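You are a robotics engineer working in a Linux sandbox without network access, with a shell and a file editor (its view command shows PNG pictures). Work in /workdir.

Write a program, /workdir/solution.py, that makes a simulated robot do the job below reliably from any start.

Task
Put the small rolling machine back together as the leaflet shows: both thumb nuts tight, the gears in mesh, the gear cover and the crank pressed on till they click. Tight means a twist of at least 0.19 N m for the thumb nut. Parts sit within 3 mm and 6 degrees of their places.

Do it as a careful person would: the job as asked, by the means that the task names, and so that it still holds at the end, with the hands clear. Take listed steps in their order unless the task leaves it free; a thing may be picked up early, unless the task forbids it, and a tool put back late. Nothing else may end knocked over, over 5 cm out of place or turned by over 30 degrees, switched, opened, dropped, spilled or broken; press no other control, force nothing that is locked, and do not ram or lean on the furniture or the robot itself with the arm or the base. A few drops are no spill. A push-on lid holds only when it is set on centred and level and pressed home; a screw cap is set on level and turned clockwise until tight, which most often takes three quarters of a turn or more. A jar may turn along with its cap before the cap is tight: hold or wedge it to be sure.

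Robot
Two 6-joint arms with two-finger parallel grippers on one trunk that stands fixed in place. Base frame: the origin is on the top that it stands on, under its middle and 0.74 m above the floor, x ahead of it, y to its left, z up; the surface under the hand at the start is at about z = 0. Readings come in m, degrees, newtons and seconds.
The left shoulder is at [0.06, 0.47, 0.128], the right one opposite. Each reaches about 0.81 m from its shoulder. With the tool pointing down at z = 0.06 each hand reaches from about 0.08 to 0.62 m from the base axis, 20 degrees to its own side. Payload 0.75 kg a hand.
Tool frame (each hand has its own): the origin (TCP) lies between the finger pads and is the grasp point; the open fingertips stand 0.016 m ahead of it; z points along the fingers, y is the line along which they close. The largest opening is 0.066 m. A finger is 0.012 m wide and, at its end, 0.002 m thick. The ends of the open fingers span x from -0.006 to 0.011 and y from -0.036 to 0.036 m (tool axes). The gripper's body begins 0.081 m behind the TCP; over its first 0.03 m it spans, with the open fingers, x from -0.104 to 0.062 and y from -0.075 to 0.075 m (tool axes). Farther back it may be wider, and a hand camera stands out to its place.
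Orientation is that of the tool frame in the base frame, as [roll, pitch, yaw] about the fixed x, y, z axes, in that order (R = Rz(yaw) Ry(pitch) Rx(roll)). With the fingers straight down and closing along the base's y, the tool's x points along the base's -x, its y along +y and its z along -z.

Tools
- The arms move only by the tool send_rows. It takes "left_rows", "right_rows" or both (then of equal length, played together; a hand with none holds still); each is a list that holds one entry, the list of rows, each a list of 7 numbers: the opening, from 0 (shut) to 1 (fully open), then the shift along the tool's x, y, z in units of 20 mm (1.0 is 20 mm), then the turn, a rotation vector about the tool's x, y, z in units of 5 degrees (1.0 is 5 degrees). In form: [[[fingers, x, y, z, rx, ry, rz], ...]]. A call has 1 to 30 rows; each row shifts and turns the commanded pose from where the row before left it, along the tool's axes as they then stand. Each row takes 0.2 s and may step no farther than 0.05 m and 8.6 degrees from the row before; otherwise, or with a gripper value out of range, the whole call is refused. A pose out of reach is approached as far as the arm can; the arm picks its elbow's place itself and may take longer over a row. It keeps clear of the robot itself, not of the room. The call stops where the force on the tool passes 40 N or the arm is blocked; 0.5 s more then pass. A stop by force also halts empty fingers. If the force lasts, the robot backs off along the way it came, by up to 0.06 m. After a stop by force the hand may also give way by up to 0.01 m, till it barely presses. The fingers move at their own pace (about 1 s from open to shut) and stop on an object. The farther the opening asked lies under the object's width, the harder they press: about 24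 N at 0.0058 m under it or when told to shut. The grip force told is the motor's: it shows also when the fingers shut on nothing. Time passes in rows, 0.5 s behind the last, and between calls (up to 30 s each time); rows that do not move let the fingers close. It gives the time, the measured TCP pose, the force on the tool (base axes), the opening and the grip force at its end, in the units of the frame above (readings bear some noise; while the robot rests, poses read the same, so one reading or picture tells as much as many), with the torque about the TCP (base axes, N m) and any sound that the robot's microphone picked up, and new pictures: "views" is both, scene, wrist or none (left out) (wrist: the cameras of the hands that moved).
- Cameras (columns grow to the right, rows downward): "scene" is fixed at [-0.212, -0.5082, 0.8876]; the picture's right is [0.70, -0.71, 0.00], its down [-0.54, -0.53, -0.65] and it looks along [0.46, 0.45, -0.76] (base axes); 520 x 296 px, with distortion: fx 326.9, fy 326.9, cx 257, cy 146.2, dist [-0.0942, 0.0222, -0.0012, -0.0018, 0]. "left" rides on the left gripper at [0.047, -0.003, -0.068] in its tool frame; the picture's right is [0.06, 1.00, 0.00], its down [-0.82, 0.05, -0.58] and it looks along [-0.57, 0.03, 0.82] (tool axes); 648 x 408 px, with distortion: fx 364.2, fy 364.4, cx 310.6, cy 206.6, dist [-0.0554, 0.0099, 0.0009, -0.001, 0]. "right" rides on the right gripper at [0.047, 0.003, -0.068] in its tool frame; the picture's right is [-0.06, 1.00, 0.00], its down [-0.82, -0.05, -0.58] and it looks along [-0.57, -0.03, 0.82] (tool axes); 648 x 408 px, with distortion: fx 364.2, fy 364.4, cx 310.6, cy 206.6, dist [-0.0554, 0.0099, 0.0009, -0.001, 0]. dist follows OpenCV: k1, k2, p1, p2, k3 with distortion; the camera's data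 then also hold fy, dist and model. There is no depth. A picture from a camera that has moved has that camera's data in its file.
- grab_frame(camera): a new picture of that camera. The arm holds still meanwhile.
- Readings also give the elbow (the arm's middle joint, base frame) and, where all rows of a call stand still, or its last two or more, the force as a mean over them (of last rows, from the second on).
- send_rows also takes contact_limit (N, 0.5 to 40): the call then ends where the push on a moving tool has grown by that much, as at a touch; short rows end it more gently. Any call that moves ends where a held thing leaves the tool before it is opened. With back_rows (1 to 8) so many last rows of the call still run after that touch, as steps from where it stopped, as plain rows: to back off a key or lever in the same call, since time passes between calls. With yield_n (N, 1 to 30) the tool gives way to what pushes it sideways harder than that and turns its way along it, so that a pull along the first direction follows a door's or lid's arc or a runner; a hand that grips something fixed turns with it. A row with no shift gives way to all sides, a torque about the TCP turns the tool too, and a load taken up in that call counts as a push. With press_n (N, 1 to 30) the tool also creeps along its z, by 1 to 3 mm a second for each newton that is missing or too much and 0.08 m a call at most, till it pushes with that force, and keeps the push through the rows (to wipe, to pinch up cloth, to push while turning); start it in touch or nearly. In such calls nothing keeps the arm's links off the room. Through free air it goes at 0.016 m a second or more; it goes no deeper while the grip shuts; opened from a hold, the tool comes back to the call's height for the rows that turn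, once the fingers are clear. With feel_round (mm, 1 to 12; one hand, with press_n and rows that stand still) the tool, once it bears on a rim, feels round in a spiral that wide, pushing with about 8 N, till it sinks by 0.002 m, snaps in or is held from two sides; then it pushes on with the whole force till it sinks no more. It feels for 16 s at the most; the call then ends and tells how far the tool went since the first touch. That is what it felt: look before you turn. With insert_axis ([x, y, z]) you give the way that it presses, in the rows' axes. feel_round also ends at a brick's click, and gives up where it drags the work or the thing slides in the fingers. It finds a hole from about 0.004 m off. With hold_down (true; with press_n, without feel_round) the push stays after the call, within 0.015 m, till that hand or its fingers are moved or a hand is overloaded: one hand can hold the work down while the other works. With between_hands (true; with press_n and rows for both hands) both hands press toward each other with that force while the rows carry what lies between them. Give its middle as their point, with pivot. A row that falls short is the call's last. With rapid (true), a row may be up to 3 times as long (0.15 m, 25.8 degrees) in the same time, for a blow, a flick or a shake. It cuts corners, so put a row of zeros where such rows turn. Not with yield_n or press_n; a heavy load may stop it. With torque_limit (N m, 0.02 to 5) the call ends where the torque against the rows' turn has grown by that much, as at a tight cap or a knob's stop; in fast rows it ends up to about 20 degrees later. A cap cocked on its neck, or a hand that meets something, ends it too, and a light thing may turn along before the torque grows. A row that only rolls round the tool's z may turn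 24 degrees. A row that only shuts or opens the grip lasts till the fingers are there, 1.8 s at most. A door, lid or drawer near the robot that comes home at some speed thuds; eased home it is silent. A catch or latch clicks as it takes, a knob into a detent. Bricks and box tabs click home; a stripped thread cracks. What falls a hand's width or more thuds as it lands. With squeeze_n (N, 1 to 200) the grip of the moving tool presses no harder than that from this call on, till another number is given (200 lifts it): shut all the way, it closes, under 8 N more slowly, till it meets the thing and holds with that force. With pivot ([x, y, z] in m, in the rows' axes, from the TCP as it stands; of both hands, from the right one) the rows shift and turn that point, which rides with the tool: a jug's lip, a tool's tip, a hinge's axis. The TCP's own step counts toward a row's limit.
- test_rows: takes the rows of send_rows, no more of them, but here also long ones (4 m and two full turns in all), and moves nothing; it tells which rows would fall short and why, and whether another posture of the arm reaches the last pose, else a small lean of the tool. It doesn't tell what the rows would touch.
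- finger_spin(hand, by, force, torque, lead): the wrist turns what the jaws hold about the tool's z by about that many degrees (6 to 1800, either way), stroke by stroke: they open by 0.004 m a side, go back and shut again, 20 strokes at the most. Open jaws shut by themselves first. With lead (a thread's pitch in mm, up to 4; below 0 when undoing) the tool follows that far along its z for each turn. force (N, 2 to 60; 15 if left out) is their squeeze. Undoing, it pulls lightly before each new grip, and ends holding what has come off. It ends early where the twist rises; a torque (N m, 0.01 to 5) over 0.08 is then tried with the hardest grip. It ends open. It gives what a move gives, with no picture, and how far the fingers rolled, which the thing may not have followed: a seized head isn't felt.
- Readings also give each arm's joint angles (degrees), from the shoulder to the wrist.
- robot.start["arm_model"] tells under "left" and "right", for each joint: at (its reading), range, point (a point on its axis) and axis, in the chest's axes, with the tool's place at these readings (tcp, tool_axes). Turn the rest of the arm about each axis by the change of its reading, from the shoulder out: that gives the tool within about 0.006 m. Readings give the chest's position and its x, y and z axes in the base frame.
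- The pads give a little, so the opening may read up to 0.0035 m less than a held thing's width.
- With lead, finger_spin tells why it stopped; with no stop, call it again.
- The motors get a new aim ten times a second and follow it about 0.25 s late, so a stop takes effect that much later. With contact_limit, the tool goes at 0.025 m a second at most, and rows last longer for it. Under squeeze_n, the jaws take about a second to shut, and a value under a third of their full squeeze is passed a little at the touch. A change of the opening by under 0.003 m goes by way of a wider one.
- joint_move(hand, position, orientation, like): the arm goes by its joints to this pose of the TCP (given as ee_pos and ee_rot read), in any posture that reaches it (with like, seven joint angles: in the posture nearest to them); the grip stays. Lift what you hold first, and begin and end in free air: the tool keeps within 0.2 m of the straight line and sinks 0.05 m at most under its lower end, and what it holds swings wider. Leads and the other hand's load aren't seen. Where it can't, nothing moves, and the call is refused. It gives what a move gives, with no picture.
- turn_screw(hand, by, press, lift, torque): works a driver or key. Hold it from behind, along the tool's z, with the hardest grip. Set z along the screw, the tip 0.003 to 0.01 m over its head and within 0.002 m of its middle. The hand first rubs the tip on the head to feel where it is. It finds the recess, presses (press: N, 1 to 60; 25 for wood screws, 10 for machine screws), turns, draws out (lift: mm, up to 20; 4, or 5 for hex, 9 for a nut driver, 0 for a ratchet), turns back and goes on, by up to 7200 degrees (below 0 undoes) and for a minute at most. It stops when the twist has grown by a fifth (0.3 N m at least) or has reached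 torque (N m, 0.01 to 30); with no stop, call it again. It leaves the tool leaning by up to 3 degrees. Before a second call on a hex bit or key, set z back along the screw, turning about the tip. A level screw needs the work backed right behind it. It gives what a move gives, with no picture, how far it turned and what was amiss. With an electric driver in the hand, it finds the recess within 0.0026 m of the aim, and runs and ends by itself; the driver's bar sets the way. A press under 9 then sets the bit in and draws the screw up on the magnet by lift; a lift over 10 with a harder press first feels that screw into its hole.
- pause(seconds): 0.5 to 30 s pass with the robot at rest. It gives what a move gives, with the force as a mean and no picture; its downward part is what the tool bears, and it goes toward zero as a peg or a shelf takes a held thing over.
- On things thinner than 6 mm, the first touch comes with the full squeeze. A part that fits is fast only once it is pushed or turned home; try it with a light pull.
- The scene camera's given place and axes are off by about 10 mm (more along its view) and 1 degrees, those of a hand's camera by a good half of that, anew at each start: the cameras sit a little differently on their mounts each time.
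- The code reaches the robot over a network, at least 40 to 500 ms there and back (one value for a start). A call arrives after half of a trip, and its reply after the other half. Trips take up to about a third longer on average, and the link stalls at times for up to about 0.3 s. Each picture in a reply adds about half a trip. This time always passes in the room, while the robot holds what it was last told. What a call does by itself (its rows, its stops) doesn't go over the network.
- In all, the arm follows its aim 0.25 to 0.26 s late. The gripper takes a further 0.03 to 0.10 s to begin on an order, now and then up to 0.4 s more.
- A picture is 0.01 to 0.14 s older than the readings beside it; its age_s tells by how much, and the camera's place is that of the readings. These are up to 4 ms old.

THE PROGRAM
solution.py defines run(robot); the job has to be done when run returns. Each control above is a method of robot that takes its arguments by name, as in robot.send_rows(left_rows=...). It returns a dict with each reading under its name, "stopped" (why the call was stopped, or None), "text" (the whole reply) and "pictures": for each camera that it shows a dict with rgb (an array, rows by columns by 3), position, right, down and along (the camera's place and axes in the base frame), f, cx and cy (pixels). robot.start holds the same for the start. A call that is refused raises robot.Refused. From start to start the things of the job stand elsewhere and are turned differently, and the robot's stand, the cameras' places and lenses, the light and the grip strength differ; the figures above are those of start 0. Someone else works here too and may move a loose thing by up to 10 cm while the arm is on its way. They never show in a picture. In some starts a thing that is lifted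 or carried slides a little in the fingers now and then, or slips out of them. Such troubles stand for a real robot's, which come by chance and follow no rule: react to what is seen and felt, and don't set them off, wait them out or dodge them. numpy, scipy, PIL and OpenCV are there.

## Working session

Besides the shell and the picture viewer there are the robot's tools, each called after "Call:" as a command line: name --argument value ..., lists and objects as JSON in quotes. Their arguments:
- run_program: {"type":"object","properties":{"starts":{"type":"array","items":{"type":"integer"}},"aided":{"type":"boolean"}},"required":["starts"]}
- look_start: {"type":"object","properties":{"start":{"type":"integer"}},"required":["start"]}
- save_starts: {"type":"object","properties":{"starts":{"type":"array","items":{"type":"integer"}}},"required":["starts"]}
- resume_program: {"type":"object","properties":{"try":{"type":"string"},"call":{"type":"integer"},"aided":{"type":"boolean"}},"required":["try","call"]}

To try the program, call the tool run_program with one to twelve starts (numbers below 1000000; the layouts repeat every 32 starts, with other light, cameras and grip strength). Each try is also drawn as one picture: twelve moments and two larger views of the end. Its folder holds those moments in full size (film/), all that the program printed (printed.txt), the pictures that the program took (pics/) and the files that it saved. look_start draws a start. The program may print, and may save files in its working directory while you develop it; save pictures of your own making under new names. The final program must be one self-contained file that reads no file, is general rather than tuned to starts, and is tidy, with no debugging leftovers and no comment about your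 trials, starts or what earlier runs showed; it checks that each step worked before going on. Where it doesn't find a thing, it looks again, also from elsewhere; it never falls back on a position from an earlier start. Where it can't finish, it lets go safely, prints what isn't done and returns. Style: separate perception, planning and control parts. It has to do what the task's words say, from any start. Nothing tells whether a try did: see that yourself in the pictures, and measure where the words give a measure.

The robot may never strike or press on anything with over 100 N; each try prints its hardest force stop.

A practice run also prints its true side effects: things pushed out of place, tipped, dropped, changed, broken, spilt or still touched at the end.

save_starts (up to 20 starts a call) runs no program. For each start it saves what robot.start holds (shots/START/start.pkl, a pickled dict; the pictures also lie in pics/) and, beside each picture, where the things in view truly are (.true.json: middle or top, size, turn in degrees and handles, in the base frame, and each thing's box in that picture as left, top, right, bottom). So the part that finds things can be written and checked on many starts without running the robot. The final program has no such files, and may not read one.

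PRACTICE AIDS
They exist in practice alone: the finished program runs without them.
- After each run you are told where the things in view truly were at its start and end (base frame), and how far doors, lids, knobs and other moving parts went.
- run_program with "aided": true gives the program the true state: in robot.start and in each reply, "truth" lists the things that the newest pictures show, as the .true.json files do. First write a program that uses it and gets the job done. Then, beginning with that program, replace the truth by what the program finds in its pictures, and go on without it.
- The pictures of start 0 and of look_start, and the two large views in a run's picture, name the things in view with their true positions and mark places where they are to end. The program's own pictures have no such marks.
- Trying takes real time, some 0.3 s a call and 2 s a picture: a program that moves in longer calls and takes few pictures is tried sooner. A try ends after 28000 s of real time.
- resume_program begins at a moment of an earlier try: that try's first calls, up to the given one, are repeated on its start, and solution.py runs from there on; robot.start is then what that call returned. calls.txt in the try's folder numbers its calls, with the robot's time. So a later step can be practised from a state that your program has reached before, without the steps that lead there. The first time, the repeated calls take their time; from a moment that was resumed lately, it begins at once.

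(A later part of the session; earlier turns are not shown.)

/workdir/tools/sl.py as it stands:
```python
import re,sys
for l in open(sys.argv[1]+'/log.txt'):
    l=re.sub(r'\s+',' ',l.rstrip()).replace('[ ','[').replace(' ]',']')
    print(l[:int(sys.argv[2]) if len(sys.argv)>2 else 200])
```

View /workdir/runs/036_start17/film.png

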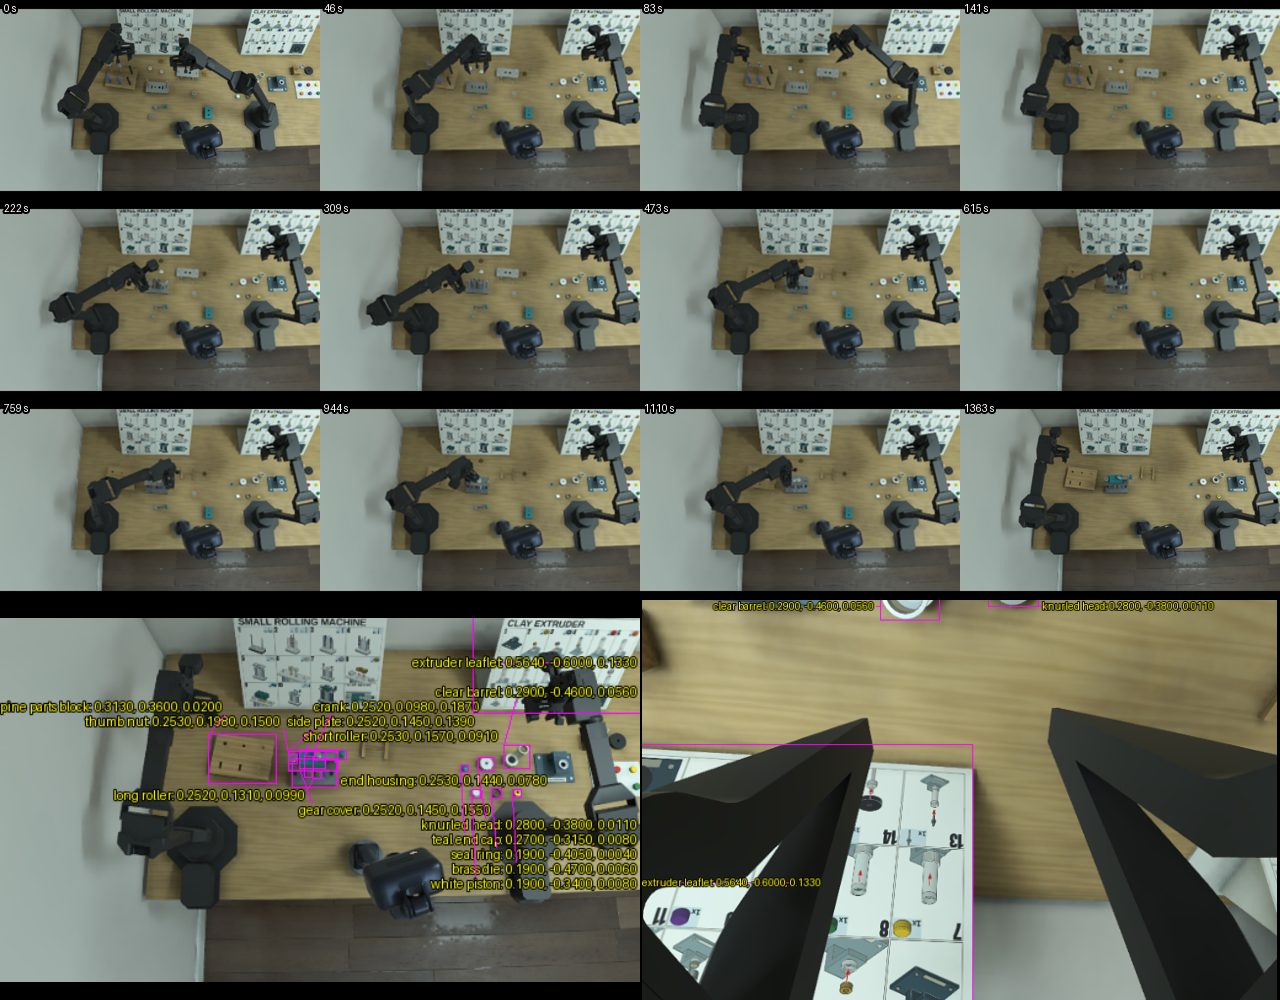

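```bash
cd /workdir; python tools/sl.py runs/036_start17 110 | sed -n '/step 9/,/step 10/p' | grep -v "loc \|nut at" ; python tools/sl.py runs/036_start17 110 | sed -n '/step 11/,$p' | grep  "seat\|heard\|CHECK\|MISS\|FOUND\|sees\|plans"; python tools/sl.py runs/036_start3 100 | sed -n '/step 3/,/step 4/p' | grep -v "see_machine" | head -50
```

```text
411 STATE step 9 thumb nut clock 634 wall 439 cpu 27
411 plans thumb nut ['0.3', '4.1']
411 plans thumb nut ['0.8', '3.1']
421 pick left thumb nut tilt 0 [0.14 -0.77 -0.3 0.2 0.13 -0.21] open 0.0233 29.0 [0.5 0.3 0.8]
423 inspection [-35.36 -35.36 -0.] doubt 0.13 n 270 cost 1.14
431 hover [-0.17 0.44 158.95 0. -0. -0.06] [-0.5 1.2 -0.5]
432 PECK 156 0 [-0.61 -0.26 152.15 -0.1 0. -0.08] [-0.2 0.1 1.3]
433 on [-0.38 -0.51 149.95 -0.2 0.01 -0.09] [0.7 -1.2 0.7]
434 seat 3 [-0.06 -0.85 147.85 -0.2 -0.09 -0.19] [0.5 -0.9 6.3]
440 CHECK thumb nut 0.91 [0.45 -0.52 -2.47 0.59 -0.27 0.] turn 119.8
440 stroke plans ['1.3', '6.2'] (22, np.float64(0.0))
448 stroke 315 None [0.03 -0.1 0.04] [-1.4 1.3 -5.6] 0.0237
456 stroke 315 None [0.12 -0.07 0.02] [-0.5 -0.4 2.1] 0.0241
464 stroke 315 None [0.09 -0.04 0.06] [-1.4 2.3 -5.] 0.0229
473 stroke 315 None [0.08 -0.02 0.03] [0. -2.8 -1.6] 0.0229
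484 stroke 315 None [0.08 0.03 0.06] [-1. 1.3 0.6] 0.0237
492 stroke 315 None [0.12 -0.06 0.05] [-0.2 -0.9 2.3] 0.0241
502 # send_rows stopped in row 13 (left hand): the torque grew by the amount asked; the commanded pose is now 
502 stroke 313 stopped in row 13 (left hand): the torque grew by the amount asked; the commanded pose is now t
511 # send_rows stopped in row 3 (left hand): the torque grew by the amount asked; the commanded pose is now t
511 stroke 5 stopped in row 3 (left hand): the torque grew by the amount asked; the commanded pose is now the 
514 STATE step 10 thumb nut clock 875 wall 670 cpu 30
618 plans brass gear ['1.1', '6.2']
618 plans brass gear ['3.1', '4.8', '2.9']
621 loc 112 sees brass gear 0.08 105 [6.4 2.6 0.1 -0. 0. -3.2]
621 MISSING brass gear
627 FOUND brass gear [343.78 82.5 -0.61 -0.06 0.03 2.12]
627 plans brass gear ['3.1', '4.8', '2.9']
627 plans brass gear ['0.9', '6.1']
630 loc 116 sees brass gear 0.9 105 [0.9 0.8 0. 0. -0. -0.2]
633 loc 117 sees brass gear 0.78 105 [0.6 0.2 -1.2 -0.1 0. -1.3]
649 seat 3 [-0.88 0.25 148.37 -0.03 -0.24 0.08] [-0.4 -1.4 2.7]
655 CHECK brass gear 0.96 [1.1 -0.48 -0.57 0.2 1.36 -1.68] turn 34.4
655 plans brass gear ['3.0', '6.3']
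658 loc 121 sees brass gear 1.0 105 [0.8 -0.3 -3.5 0.1 0. 0.]
661 loc 122 sees brass gear 0.94 105 [1.1 -0.6 1. -0. -0.1 -0.2]
680 seat 3 [0.45 -0.67 148.77 -0.32 -0.13 -0.04] [-1. -1.5 1.6]
686 CHECK brass gear 0.96 [0.51 -0.97 -1.13 1.21 -0.3 2.03] turn 93.8
686 plans gear cover ['inf', '5.3', '2.6']
690 loc 126 sees gear cover 1.0 128 [0.9 0.9 0.1 -0.2 -0.2 -0.]
693 loc 127 sees gear cover 0.89 118 [-0.5 0. -0.2 0.1 0.1 -0.1]
706 plans gear cover ['0.3', '6.0']
710 loc 130 sees gear cover 0.91 123 [0.5 -0.1 -2. 0.1 -0. -0.2]
713 loc 131 sees gear cover 0.8 108 [-1. -0. 1.6 0.1 0.3 -0.1]
730 # send_rows heard: snap
730 seat 3 [-0.48 -0.16 142.25 0.15 -0.23 0.03] [-1.1 1.1 7.8]
736 CHECK gear cover 0.93 [0.09 0.33 -0.9 0.51 0.24 -0.16] turn -0.1
736 plans crank ['0.5', '5.8']
739 loc 135 sees crank 0.74 166 [1.2 0.5 -1.5 -0. -0. -0.3]
742 loc 136 sees crank 0.73 158 [-0.2 -0.3 -0.5 0.2 -0.2 0.2]
759 # send_rows heard: snap
759 seat 3 [0.13 0.27 168.25 0.28 -0.69 -0.23] [-0.9 1. 8.6]
765 CHECK crank 0.74 [-0.06 -0.2 2.34 -0.3 1.32 0.35] turn 0.1
146 STATE step 3 blue wiper clock 248 wall 154 cpu 19
146 plans blue wiper ['1.3', 'inf']
149 loc 44 sees blue wiper 0.91 106 [-0.6 -2.7 0.2 -1.2 -0.1 0.7]
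152 loc 45 sees blue wiper 0.9 81 [-0. 0.8 -1.4 0.7 -0.1 -1.3]
155 pick left blue wiper tilt -24 [-0.63 0.85 0.63 -0.04 -0.01 -0.07] open 0.0189 32.8 [0.9 0.4 4.3]
157 loc 46 see_load blue wiper 1.0 69 [0.1 1.5 -0.8 0.8 -0.2 0.5]
157 inspection [-0.04 29.97 25.] doubt 0.22 n 123 cost 1.61
159 loc 47 see_load blue wiper 0.88 67 [-7.9 0.1 0. 0. 3.9 0.3]
164 hover [0.25 0.52 29.03 0.16 -0.09 -0.4] [-0.7 -0.7 -0.3]
165 PECK 26 0 [0.65 0.62 23.88 0.01 -0.18 -0.04] [0.9 0.2 6.3]
166 on [0.7 1.45 23.64 0.27 -0.29 0.1] [0.9 -0.7 13.9]
168 hover [0.42 -0.02 28.73 -0.01 -0.06 -0.09] [0.2 -1.2 -0.3]
169 PECK 26 1 [-0.08 1.08 24.21 0.28 0.11 -0.01] [1.4 -0.2 4.8]
170 on [-0.11 1.63 24.1 0.54 -0.02 -0.07] [1.4 1.4 10.8]
173 hover [0.58 0.2 28.84 0.01 -0.01 1.] [0. 0.8 -1.8]
174 PECK 26 2 [-0.7 1.76 24.37 0.29 0.04 0.69] [-0.2 0. 1.]
175 on [-0.66 1.93 24.06 0.38 0.04 0.73] [1.3 -1. 10.7]
181 hover [-0.51 0.03 29.29 0.06 0.09 -1.14] [0.6 -0.1 -0.1]
182 PECK 26 3 [0.24 0.37 24.08 0.36 0.15 -1.06] [1.5 0.4 4.]
183 on [0.28 0.51 23.98 0.36 0.15 -1.06] [1.6 0.6 9.7]
187 loc 48 see_load blue wiper 0.89 67 [0. -0. -0.2 0. -0. 0.]
192 hover [0.33 0.28 29.56 0.07 0.08 -0.23] [-0.8 -1. -0.2]
193 PECK 26 4 [0.32 -0.32 23.56 -0. 0.05 -0.43] [0. -0.5 2.9]
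194 on [0.48 0.05 23.33 0.09 -0.05 -0.19] [1.2 1.1 8.5]
196 hover [-0.58 0.15 30.06 -0.02 0.09 0.03] [-0.8 1.9 -1.]
197 PECK 26 5 [-1.26 1.07 23.49 0.19 0.25 -0.05] [0.3 -0.9 5.]
198 on [-1.16 1.34 23.28 0.45 0.12 -0.11] [0.8 0.5 10.3]
204 hover [0.98 -0.89 29.59 0.05 -0.13 -0.22] [-0.8 0.1 -0.6]
205 PECK 26 6 [-0.46 -0.21 23.53 0. 0.06 -0.04] [0.1 -0.7 3.7]
206 on [-0.59 0.1 23.22 0.1 0.15 -0.1] [2.1 -0.1 13.2]
211 hover [-0.51 0.83 29.37 0.17 0.02 1.01] [0.5 -1.2 -0.9]
212 PECK 26 7 [0.62 0.49 23.38 0.02 -0.01 0.46] [0.6 0.2 7.5]
213 on [0.72 0.75 23.37 0.18 -0.22 0.66] [1. 0.8 8.]
217 loc 49 see_load blue wiper 0.87 70 [0. 0. -0.4 -0. -0. -0.1]
222 hover [-1.26 -0.41 29.18 -0.04 0.06 -0.96] [-0.1 0. -0.5]
223 PECK 26 8 [-1.58 -0.05 23.5 0.26 0.21 -1.09] [0.4 0. 4.5]
224 on [-1.57 0.17 23.4 0.26 0.21 -1.09] [1.4 0.9 9.4]
225 hover [0.86 -0.26 28.5 -0.02 -0.18 0.22] [-0.4 1.3 -2.1]
226 PECK 26 9 [-0.19 0.24 23.52 0.19 0.17 -0.14] [0.3 0.2 3.1]
227 on [-0.14 0.37 23.22 0.19 0.17 -0.15] [1.6 1. 9.7]
229 hover [-0.56 0.87 29.49 0.06 0. -0.12] [-0.3 1. -1.]
230 PECK 26 10 [-2.08 1.07 23.81 0.02 0.31 0.26] [0.8 1. 0.7]
231 on [-2. 1.36 23.31 0.11 0.29 0.11] [1.9 0.4 10.7]
237 hover [-0.12 -0.01 28.79 0.15 -0.01 -0.08] [-0.6 0.4 -0.7]
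238 PECK 26 11 [0.4 -1.06 23.19 -0.01 -0.13 -0.23] [1.6 0. 7.4]
239 on [0.62 -0.84 23.1 -0.01 -0.23 -0.23] [0.3 0.4 9.2]
243 loc 50 see_load blue wiper 0.9 68 [0. -0. 0.1 -0. -0. -0.1]
247 hover [0.53 0.07 29.18 -0.01 0.03 1.03] [0.5 -0.7 -0.7]
248 PECK 26 12 [0.92 0.45 23.35 0.09 -0.21 0.93] [0.2 0.3 2.9]
249 on [0.95 0.86 23.03 0.18 -0.21 1.07] [2. 0.7 14.8]
```

```bash
cd /workdir; ls; wc -l src/*.py x/*.py tools/*.py
```

```text
pics
runs
shots
solution.py
src
start0
tools
v
x
   192 src/a_base.py
   188 src/b_shapes.py
   146 src/c_kit.py
   295 src/d_vision.py
   241 src/e_scan.py
    27 src/f_bench.py
   194 src/g_plan.py
   135 src/h_grasp.py
   172 src/i_arm.py
   218 src/j_crew.py
   147 src/k_fetch.py
   202 src/l_fit.py
    91 src/m_job.py
    39 x/dev.py
    22 x/e1.py
    16 x/e10.py
    12 x/e11.py
    14 x/e2.py
    21 x/e3.py
    20 x/e4.py
    23 x/e5.py
    11 x/e6.py
    24 x/e7.py
    18 x/e8.py
     9 x/e9.py
   107 x/lab.py
    25 x/pk.py
     6 tools/build.py
    45 tools/core.py
    10 tools/crops.py
    29 tools/d1.py
    17 tools/d2.py
     7 tools/d3.py
    27 tools/feas.py
    60 tools/fingers.py
     9 tools/fits.py
    74 tools/hous.py
    35 tools/kin.py
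    14 tools/lay.py
    22 tools/layplot.py
    53 tools/ld.py
    11 tools/mont.py
    11 tools/plot.py
     4 tools/sl.py
    23 tools/sm.py
    17 tools/t_cal.py
    17 tools/t_crank.py
    19 tools/t_free.py
     9 tools/t_r2.py
    12 tools/t_rough.py
    36 tools/t_scan.py
    22 tools/t_search.py
    43 tools/xlib.py
  3241 total
```

```bash
cd /workdir; cat src/a_base.py src/b_shapes.py
```

```text
"""Put the small rolling machine together.

The file has four parts: geometry and the models of robot and kit, perception,
planning, and control with the steps of the leaflet.  Lengths are in metres,
angles in radians, and poses are 4 x 4 matrices.
"""
import copy
import itertools
from dataclasses import dataclass
from functools import cached_property, lru_cache

import cv2
import numpy as np
from scipy.spatial import cKDTree
from scipy.spatial.transform import Rotation

MM = 1e-3
DEG = np.pi / 180
X, Y, Z = np.eye(3)


class Trouble(Exception):
    """A step did not work out."""


# ---------------------------------------------------------------------------
# Geometry
# ---------------------------------------------------------------------------

def rot(vector):
    return cv2.Rodrigues(np.asarray(vector, float))[0]


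def rotvec(R):
    return Rotation.from_matrix(R).as_rotvec()


def pose(R=np.eye(3), p=(0, 0, 0)):
    T = np.eye(4)
    T[:3, :3] = R
    T[:3, 3] = p
    return T


def shift(x=0.0, y=0.0, z=0.0):
    return pose(p=(x, y, z))


def upright(p, yaw=0.0):
    return pose(rot(yaw * Z), p)


def twist(x):
    return pose(rot(x[3:6]), x[:3])


def untwist(T):
    return np.r_[T[:3, 3], rotvec(T[:3, :3])]


def inv(T):
    return pose(T[:3, :3].T, -T[:3, :3].T @ T[:3, 3])


def apply(T, points):
    return np.asarray(points) @ T[:3, :3].T + T[:3, 3]


def norm(v):
    return np.linalg.norm(v, axis=-1)


def unit(v):
    return v / (norm(v)[..., None] + 1e-12)


def wrap(angle, period=2 * np.pi):
    return (angle + period / 2) % period - period / 2


def yaw_of(T):
    return np.arctan2(T[1, 0] - T[0, 1], T[0, 0] + T[1, 1])


def lean_of(T):
    return np.arccos(np.clip(T[2, 2], -1, 1))


def yaw_to(v):
    return np.arctan2(v[1], v[0])


def blend(A, B, t):
    """The pose a fraction t of the way from A to B."""
    R = A[:3, :3] @ rot(t * rotvec(A[:3, :3].T @ B[:3, :3]))
    return pose(R, A[:3, 3] + t * (B[:3, 3] - A[:3, 3]))


def level_fit(model, seen):
    """The pose on the table that best carries points in x and y onto others."""
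    a, b = (points @ [1, 1j] for points in (model, seen))
    turn = np.angle(np.vdot(a - a.mean(), b - b.mean()))
    origin = b.mean() - np.exp(1j * turn) * a.mean()
    return upright((origin.real, origin.imag, 0), turn)


def sigmas(*values):
    """Three lengths in mm and three angles in degrees, as a twist."""
    return np.array(values, float) * np.repeat([MM, DEG], 3)


# ---------------------------------------------------------------------------
# The arm's kinematics
# ---------------------------------------------------------------------------

class Chain:
    """One arm: the pose that its joints read, and the pose that it truly has."""

    ELBOW = np.array([0.0594, 0.0, 0.3])
    FOREARM = 0.3
    HAND = 0.1995
    LOW = np.array([-150, -70, 24, -120, 12, -168]) * DEG
    HIGH = np.array([150, 66, 168, 120, 121, 168]) * DEG

    def __init__(self, side, shoulder):
        self.sign = 1 if side == "left" else -1
        self.shoulder = np.array(shoulder, float)
        self.offsets = np.zeros(6)
        self.sag = np.zeros(3)

    def links(self, q):
        """The tool's pose, and the axis of each joint with a point on it."""
        s = self.sign
        waist = rot(-s * q[0] * Z)
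        upper = waist @ rot(q[1] * Y)
        fore = upper @ rot(q[2] * Y)
        roll = fore @ rot(-s * q[3] * Z)
        hand = roll @ rot(q[4] * Y) @ rot(-s * q[5] * Z)
        elbow = self.shoulder + upper @ self.ELBOW
        wrist = elbow + self.FOREARM * fore[:, 2]
        axes = np.array([-s * Z, waist[:, 1], waist[:, 1], -s * fore[:, 2], roll[:, 1], -s * hand[:, 2]])
        points = np.array([self.shoulder, self.shoulder, elbow, wrist, wrist, wrist])
        return pose(hand, wrist + self.HAND * hand[:, 2]), axes, points

    def forward(self, q):
        return self.links(q)[0]

    def inverse(self, T):
        """Joints for a pose, elbow up and wrist bent down; None beyond the arm's length."""
        s = self.sign
        w = T[:3, 3] - self.HAND * T[:3, 2] - self.shoulder
        upper, far = norm(self.ELBOW), norm(w)
        if not 0.05 < far < upper + self.FOREARM:
            return None
        knee = np.arctan2(self.ELBOW[0], self.ELBOW[2])
        inner = np.arccos((upper ** 2 + far ** 2 - self.FOREARM ** 2) / (2 * upper * far))
        bend = np.arccos((far ** 2 - upper ** 2 - self.FOREARM ** 2) / (2 * upper * self.FOREARM))
        heading = np.arctan2(w[1], w[0])
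        lift = np.arctan2(norm(w[:2]), w[2]) - inner - knee
        M = (rot(heading * Z) @ rot((lift + bend + knee) * Y)).T @ T[:3, :3]
        return np.array([-s * heading, lift, bend + knee, -s * np.arctan2(M[1, 2], M[0, 2]),
                         np.arccos(np.clip(M[2, 2], -1, 1)), -s * np.arctan2(M[2, 1], -M[2, 0])])

    def jacobian(self, q, point=None):
        T, axes, points = self.links(q)
        point = T[:3, 3] if point is None else point
        return np.vstack([np.cross(axes, point - points).T, axes.T])

    @staticmethod
    def levers(q):
        """How far out the upper arm, the forearm and the hand point."""
        upper, fore = np.sin(q[1] + 0.2), np.sin(q[1] + q[2])
        return upper, fore, fore * np.cos(q[4]) + np.cos(q[1] + q[2]) * np.sin(q[4]) * np.cos(q[3])

    def slack(self, q, offsets=None, sag=None):
        """How far each joint truly stands from its reading."""
        slack = np.array(self.offsets if offsets is None else offsets)
        sag = self.sag if sag is None else sag
        upper, fore, hand = self.levers(q)
        slack[[1, 2, 4]] += sag * [upper + 0.6 * fore, fore - 1, hand]
        return slack

    def true_pose(self, q):
        return self.forward(q + self.slack(q))

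    def joints_for(self, T):
        """The readings at which the tool truly has this pose; None if out of reach."""
        true = self.inverse(T)
        if true is None:
            return None
        q = true - self.slack(true - self.offsets)
        return q if np.all(q > self.LOW) and np.all(q < self.HIGH) else None


# ---------------------------------------------------------------------------
# Shapes: what a thing looks like, and the room that it takes
# ---------------------------------------------------------------------------

class Shape:
    """Edges for the camera and solids for hiding and collisions; built in mm.

    An edge's sign is 1 where it is darker on its inner side, -1 where it is
    brighter there, and 0 where that depends on the background.  Turns about z
    by the period change nothing; a round thing has the period 0.
    """

    def __init__(self, name, pitch=1.5, period=2 * np.pi):
        self.name, self.pitch, self.period = name, pitch, period
        self.points, self.tangents, self.signs = np.zeros((0, 3)), np.zeros((0, 3)), np.zeros(0)
        self.flanks, self.cylinders, self.boxes = [], [], []

    def _add(self, points, tangents, sign):
        self.points = np.vstack([self.points, points * MM])
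        self.tangents = np.vstack([self.tangents, tangents])
        self.signs = np.r_[self.signs, np.broadcast_to(sign, len(points))]
        return self

    def line(self, a, b, sign=0, pitch=None):
        a, b = np.array(a, float), np.array(b, float)
        n = max(1, int(norm(b - a) / (pitch or self.pitch)) - 1)
        t = np.arange(1, n + 1)[:, None] / (n + 1)
        return self._add(a + t * (b - a), np.tile(unit(b - a), (n, 1)), sign)

    def frame(self, hx, hy, z, x=0, sign=0, pitch=None):
        corners = [(x - hx, -hy, z), (x + hx, -hy, z), (x + hx, hy, z), (x - hx, hy, z)]
        for a, b in zip(corners, corners[1:] + corners[:1]):
            self.line(a, b, sign, pitch)
        return self

    def ring(self, r, z, x=0, sign=0):
        a = np.linspace(0, 2 * np.pi, max(16, int(2 * np.pi * r / self.pitch)), endpoint=False)
        c, s = np.cos(a), np.sin(a)
        return self._add(np.c_[x + r * c, r * s, z + 0 * a], np.c_[-s, c, 0 * a], sign)

    def flank(self, r, z0, z1, x=0, pitch=None):
        """The two lines along which a cylinder stands out from its background."""
        n = max(2, int((z1 - z0) / (pitch or self.pitch)))
        self.flanks.append((x * MM, r * MM, (z0 + (np.arange(n) + 0.5) * (z1 - z0) / n) * MM))
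        return self

    def cylinder(self, r, z0, z1, x=0):
        self.cylinders.append(np.array([x, r, z0, z1]) * MM)
        return self

    def box(self, hx, hy, z0, z1, x=0, y=0):
        self.boxes.append(np.array([[x - hx, y - hy, z0], [x + hx, y + hy, z1]]) * MM)
        return self

    def join(self, other, x, z, edges=True):
        """Take in another shape that stands at x and z."""
        offset = np.array([x, 0, z]) * MM
        self.cylinders += [c + offset[[0, 1, 2, 2]] for c in other.cylinders]
        self.boxes += [b + offset for b in other.boxes]
        if edges:
            self.flanks += [(fx + offset[0], r, heights + offset[2]) for fx, r, heights in other.flanks]
            self._add((other.points + offset) / MM, other.tangents, other.signs)
        return self

    def edges(self, eye):
        """Points, tangents and signs of the edges as seen from a place in the shape's frame."""
        points, tangents, signs = [self.points], [self.tangents], [self.signs]
        for x, r, heights in self.flanks:
            to_eye = eye[:2] - [x, 0]
            if norm(to_eye) < 1.3 * r:
                continue
            for side in (-1, 1):
                a = np.arctan2(to_eye[1], to_eye[0]) + side * np.arccos(r / norm(to_eye))
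                points.append(np.c_[x + r * np.cos(a) + 0 * heights, r * np.sin(a) + 0 * heights, heights])
                tangents.append(np.tile(Z, (len(heights), 1)))
                signs.append(0 * heights)
        return np.vstack(points), np.vstack(tangents), np.concatenate(signs)

    def hides(self, points, eye, grow):
        """Which points the solids, grown by so much, hide from the eye."""
        ray = eye - points
        ray[np.abs(ray) < 1e-9] = 1e-9
        hidden = np.zeros(len(points), bool)
        for low, high in self.boxes:
            t0, t1 = (low - grow - points) / ray, (high + grow - points) / ray
            enter, leave = np.minimum(t0, t1).max(1), np.maximum(t0, t1).min(1)
            hidden |= np.maximum(enter, 0) < np.minimum(leave, 1)
        for x, r, z0, z1 in self.cylinders:
            p, d = points[:, :2] - [x, 0], ray[:, :2]
            dd = (d * d).sum(1)
            middle = -(p * d).sum(1) / dd
            half = np.sqrt(np.maximum(middle ** 2 - ((p * p).sum(1) - (r + grow) ** 2) / dd, 0))
            t0, t1 = (z0 - grow - points[:, 2]) / ray[:, 2], (z1 + grow - points[:, 2]) / ray[:, 2]
            enter = np.maximum(middle - half, np.minimum(t0, t1))
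            leave = np.minimum(middle + half, np.maximum(t0, t1))
            hidden |= np.maximum(enter, 0) < np.minimum(leave, 1)
        return hidden

    def distance(self, points):
        """How far points are from the solids; below 0 inside."""
        gaps = []
        if self.boxes:
            low, high = np.array(self.boxes).transpose(1, 0, 2)[:, :, None]
            gaps.append(np.maximum(low - points, points - high))
        for x, r, z0, z1 in self.cylinders:
            side = np.hypot(points[:, 0] - x, points[:, 1]) - r
            gaps.append(np.c_[side, np.minimum(side, 0), np.maximum(z0 - points[:, 2], points[:, 2] - z1)][None])
        gaps = np.concatenate(gaps)
        outside = np.maximum(gaps, 0)
        return (np.sqrt(np.einsum("snk,snk->sn", outside, outside)) + np.minimum(gaps.max(2), 0)).min(0)

    @cached_property
    def solid_corners(self):
        a = np.arange(24) * np.pi / 6
        drums = [np.c_[x + r * np.cos(a), r * np.sin(a), np.repeat(ends, 12)] for x, r, *ends in self.cylinders]
        return drums + [np.array(list(itertools.product(*box.T))) for box in self.boxes]

    @cached_property
    def corners(self):
        return np.vstack(self.solid_corners)

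    @cached_property
    def bounds(self):
        return np.array([self.corners.min(0), self.corners.max(0)])

    @cached_property
    def skin(self):
        """Points all over the solids."""
        def steps(a, b, pitch):
            return np.linspace(a, b, int((b - a) / pitch) + 2)
        points = []
        for low, high in self.boxes:
            pitch = max(6 * MM, norm(high - low) / 18)
            grid = np.array(list(itertools.product(*(steps(a, b, pitch) for a, b in zip(low, high)))))
            points.append(grid[np.any(np.isclose(grid, low) | np.isclose(grid, high), 1)])
        for x, r, z0, z1 in self.cylinders:
            pitch = max(6 * MM, r / 2)
            a, z = (v.ravel() for v in np.meshgrid(steps(0, 2 * np.pi, pitch / r)[1:], steps(z0, z1, pitch)))
            points += [np.c_[x + r * np.cos(a), r * np.sin(a), z], [[x, 0, z1]]]
        return np.vstack(points)


@dataclass(eq=False)
class Thing:
    shape: Shape
    pose: np.ndarray

    @property
    def middle(self):
        return apply(self.pose, self.shape.bounds.mean(0))

    @property
    def skin(self):
        return apply(self.pose, self.shape.skin)

    def distance(self, points):
        return self.shape.distance(apply(inv(self.pose), np.atleast_2d(points)))

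    def hides(self, points, eye):
        return self.shape.hides(apply(inv(self.pose), points), apply(inv(self.pose), eye), 0.6 * MM)


@lru_cache(None)
def hand_shape(gap):
    """The room that a hand takes with its fingers so many mm apart, in the tool's frame."""
    shape = Shape("hand")
    slices = [(16, 12, -2, 9.5, 3.5), (12, 7, -4, 10.5, 5.5), (7, 0, -7, 12, 8.7), (0, -8, -10, 13.5, 12),
              (-8, -16, -13, 15, 15), (-16, -23, -15, 17, 19), (-23, -36, -21, 30, 32), (-36, -81, -35, 40, 45)]
    for front, back, x0, x1, thick in slices:
        inner = max(0.0, (16 - front) * 0.1)
        for side in (-1, 1):
            shape.box((x1 - x0) / 2, (thick - inner) / 2, back, front, (x0 + x1) / 2, side * (gap + thick + inner) / 2)
    shape.box(26, 25, -100, -57, 53).box(86, 78, -114, -78, -21).box(88, 48, -165, -114, -22)
    return shape


def finger_shape(opening):
    """The outlines that the fingers show to their own camera, in the tool's frame."""
    shape = Shape("fingers", 1.2)
    for side in (1, -1):
        def at(x, y, z):
            return x, side * (y + opening / MM / 2), z
        shape.line(at(-1.2, 0, 16), at(6.5, 0, 16), -side, 1.0)
        shape.line(at(-1.2, 0, 16), at(-25.5, 6.7, -50.3), side, 2.2)
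        shape.line(at(8.92, 2.13, 15), at(12.0, 8.87, -0.4), -side, 1.0)
    return shape
```

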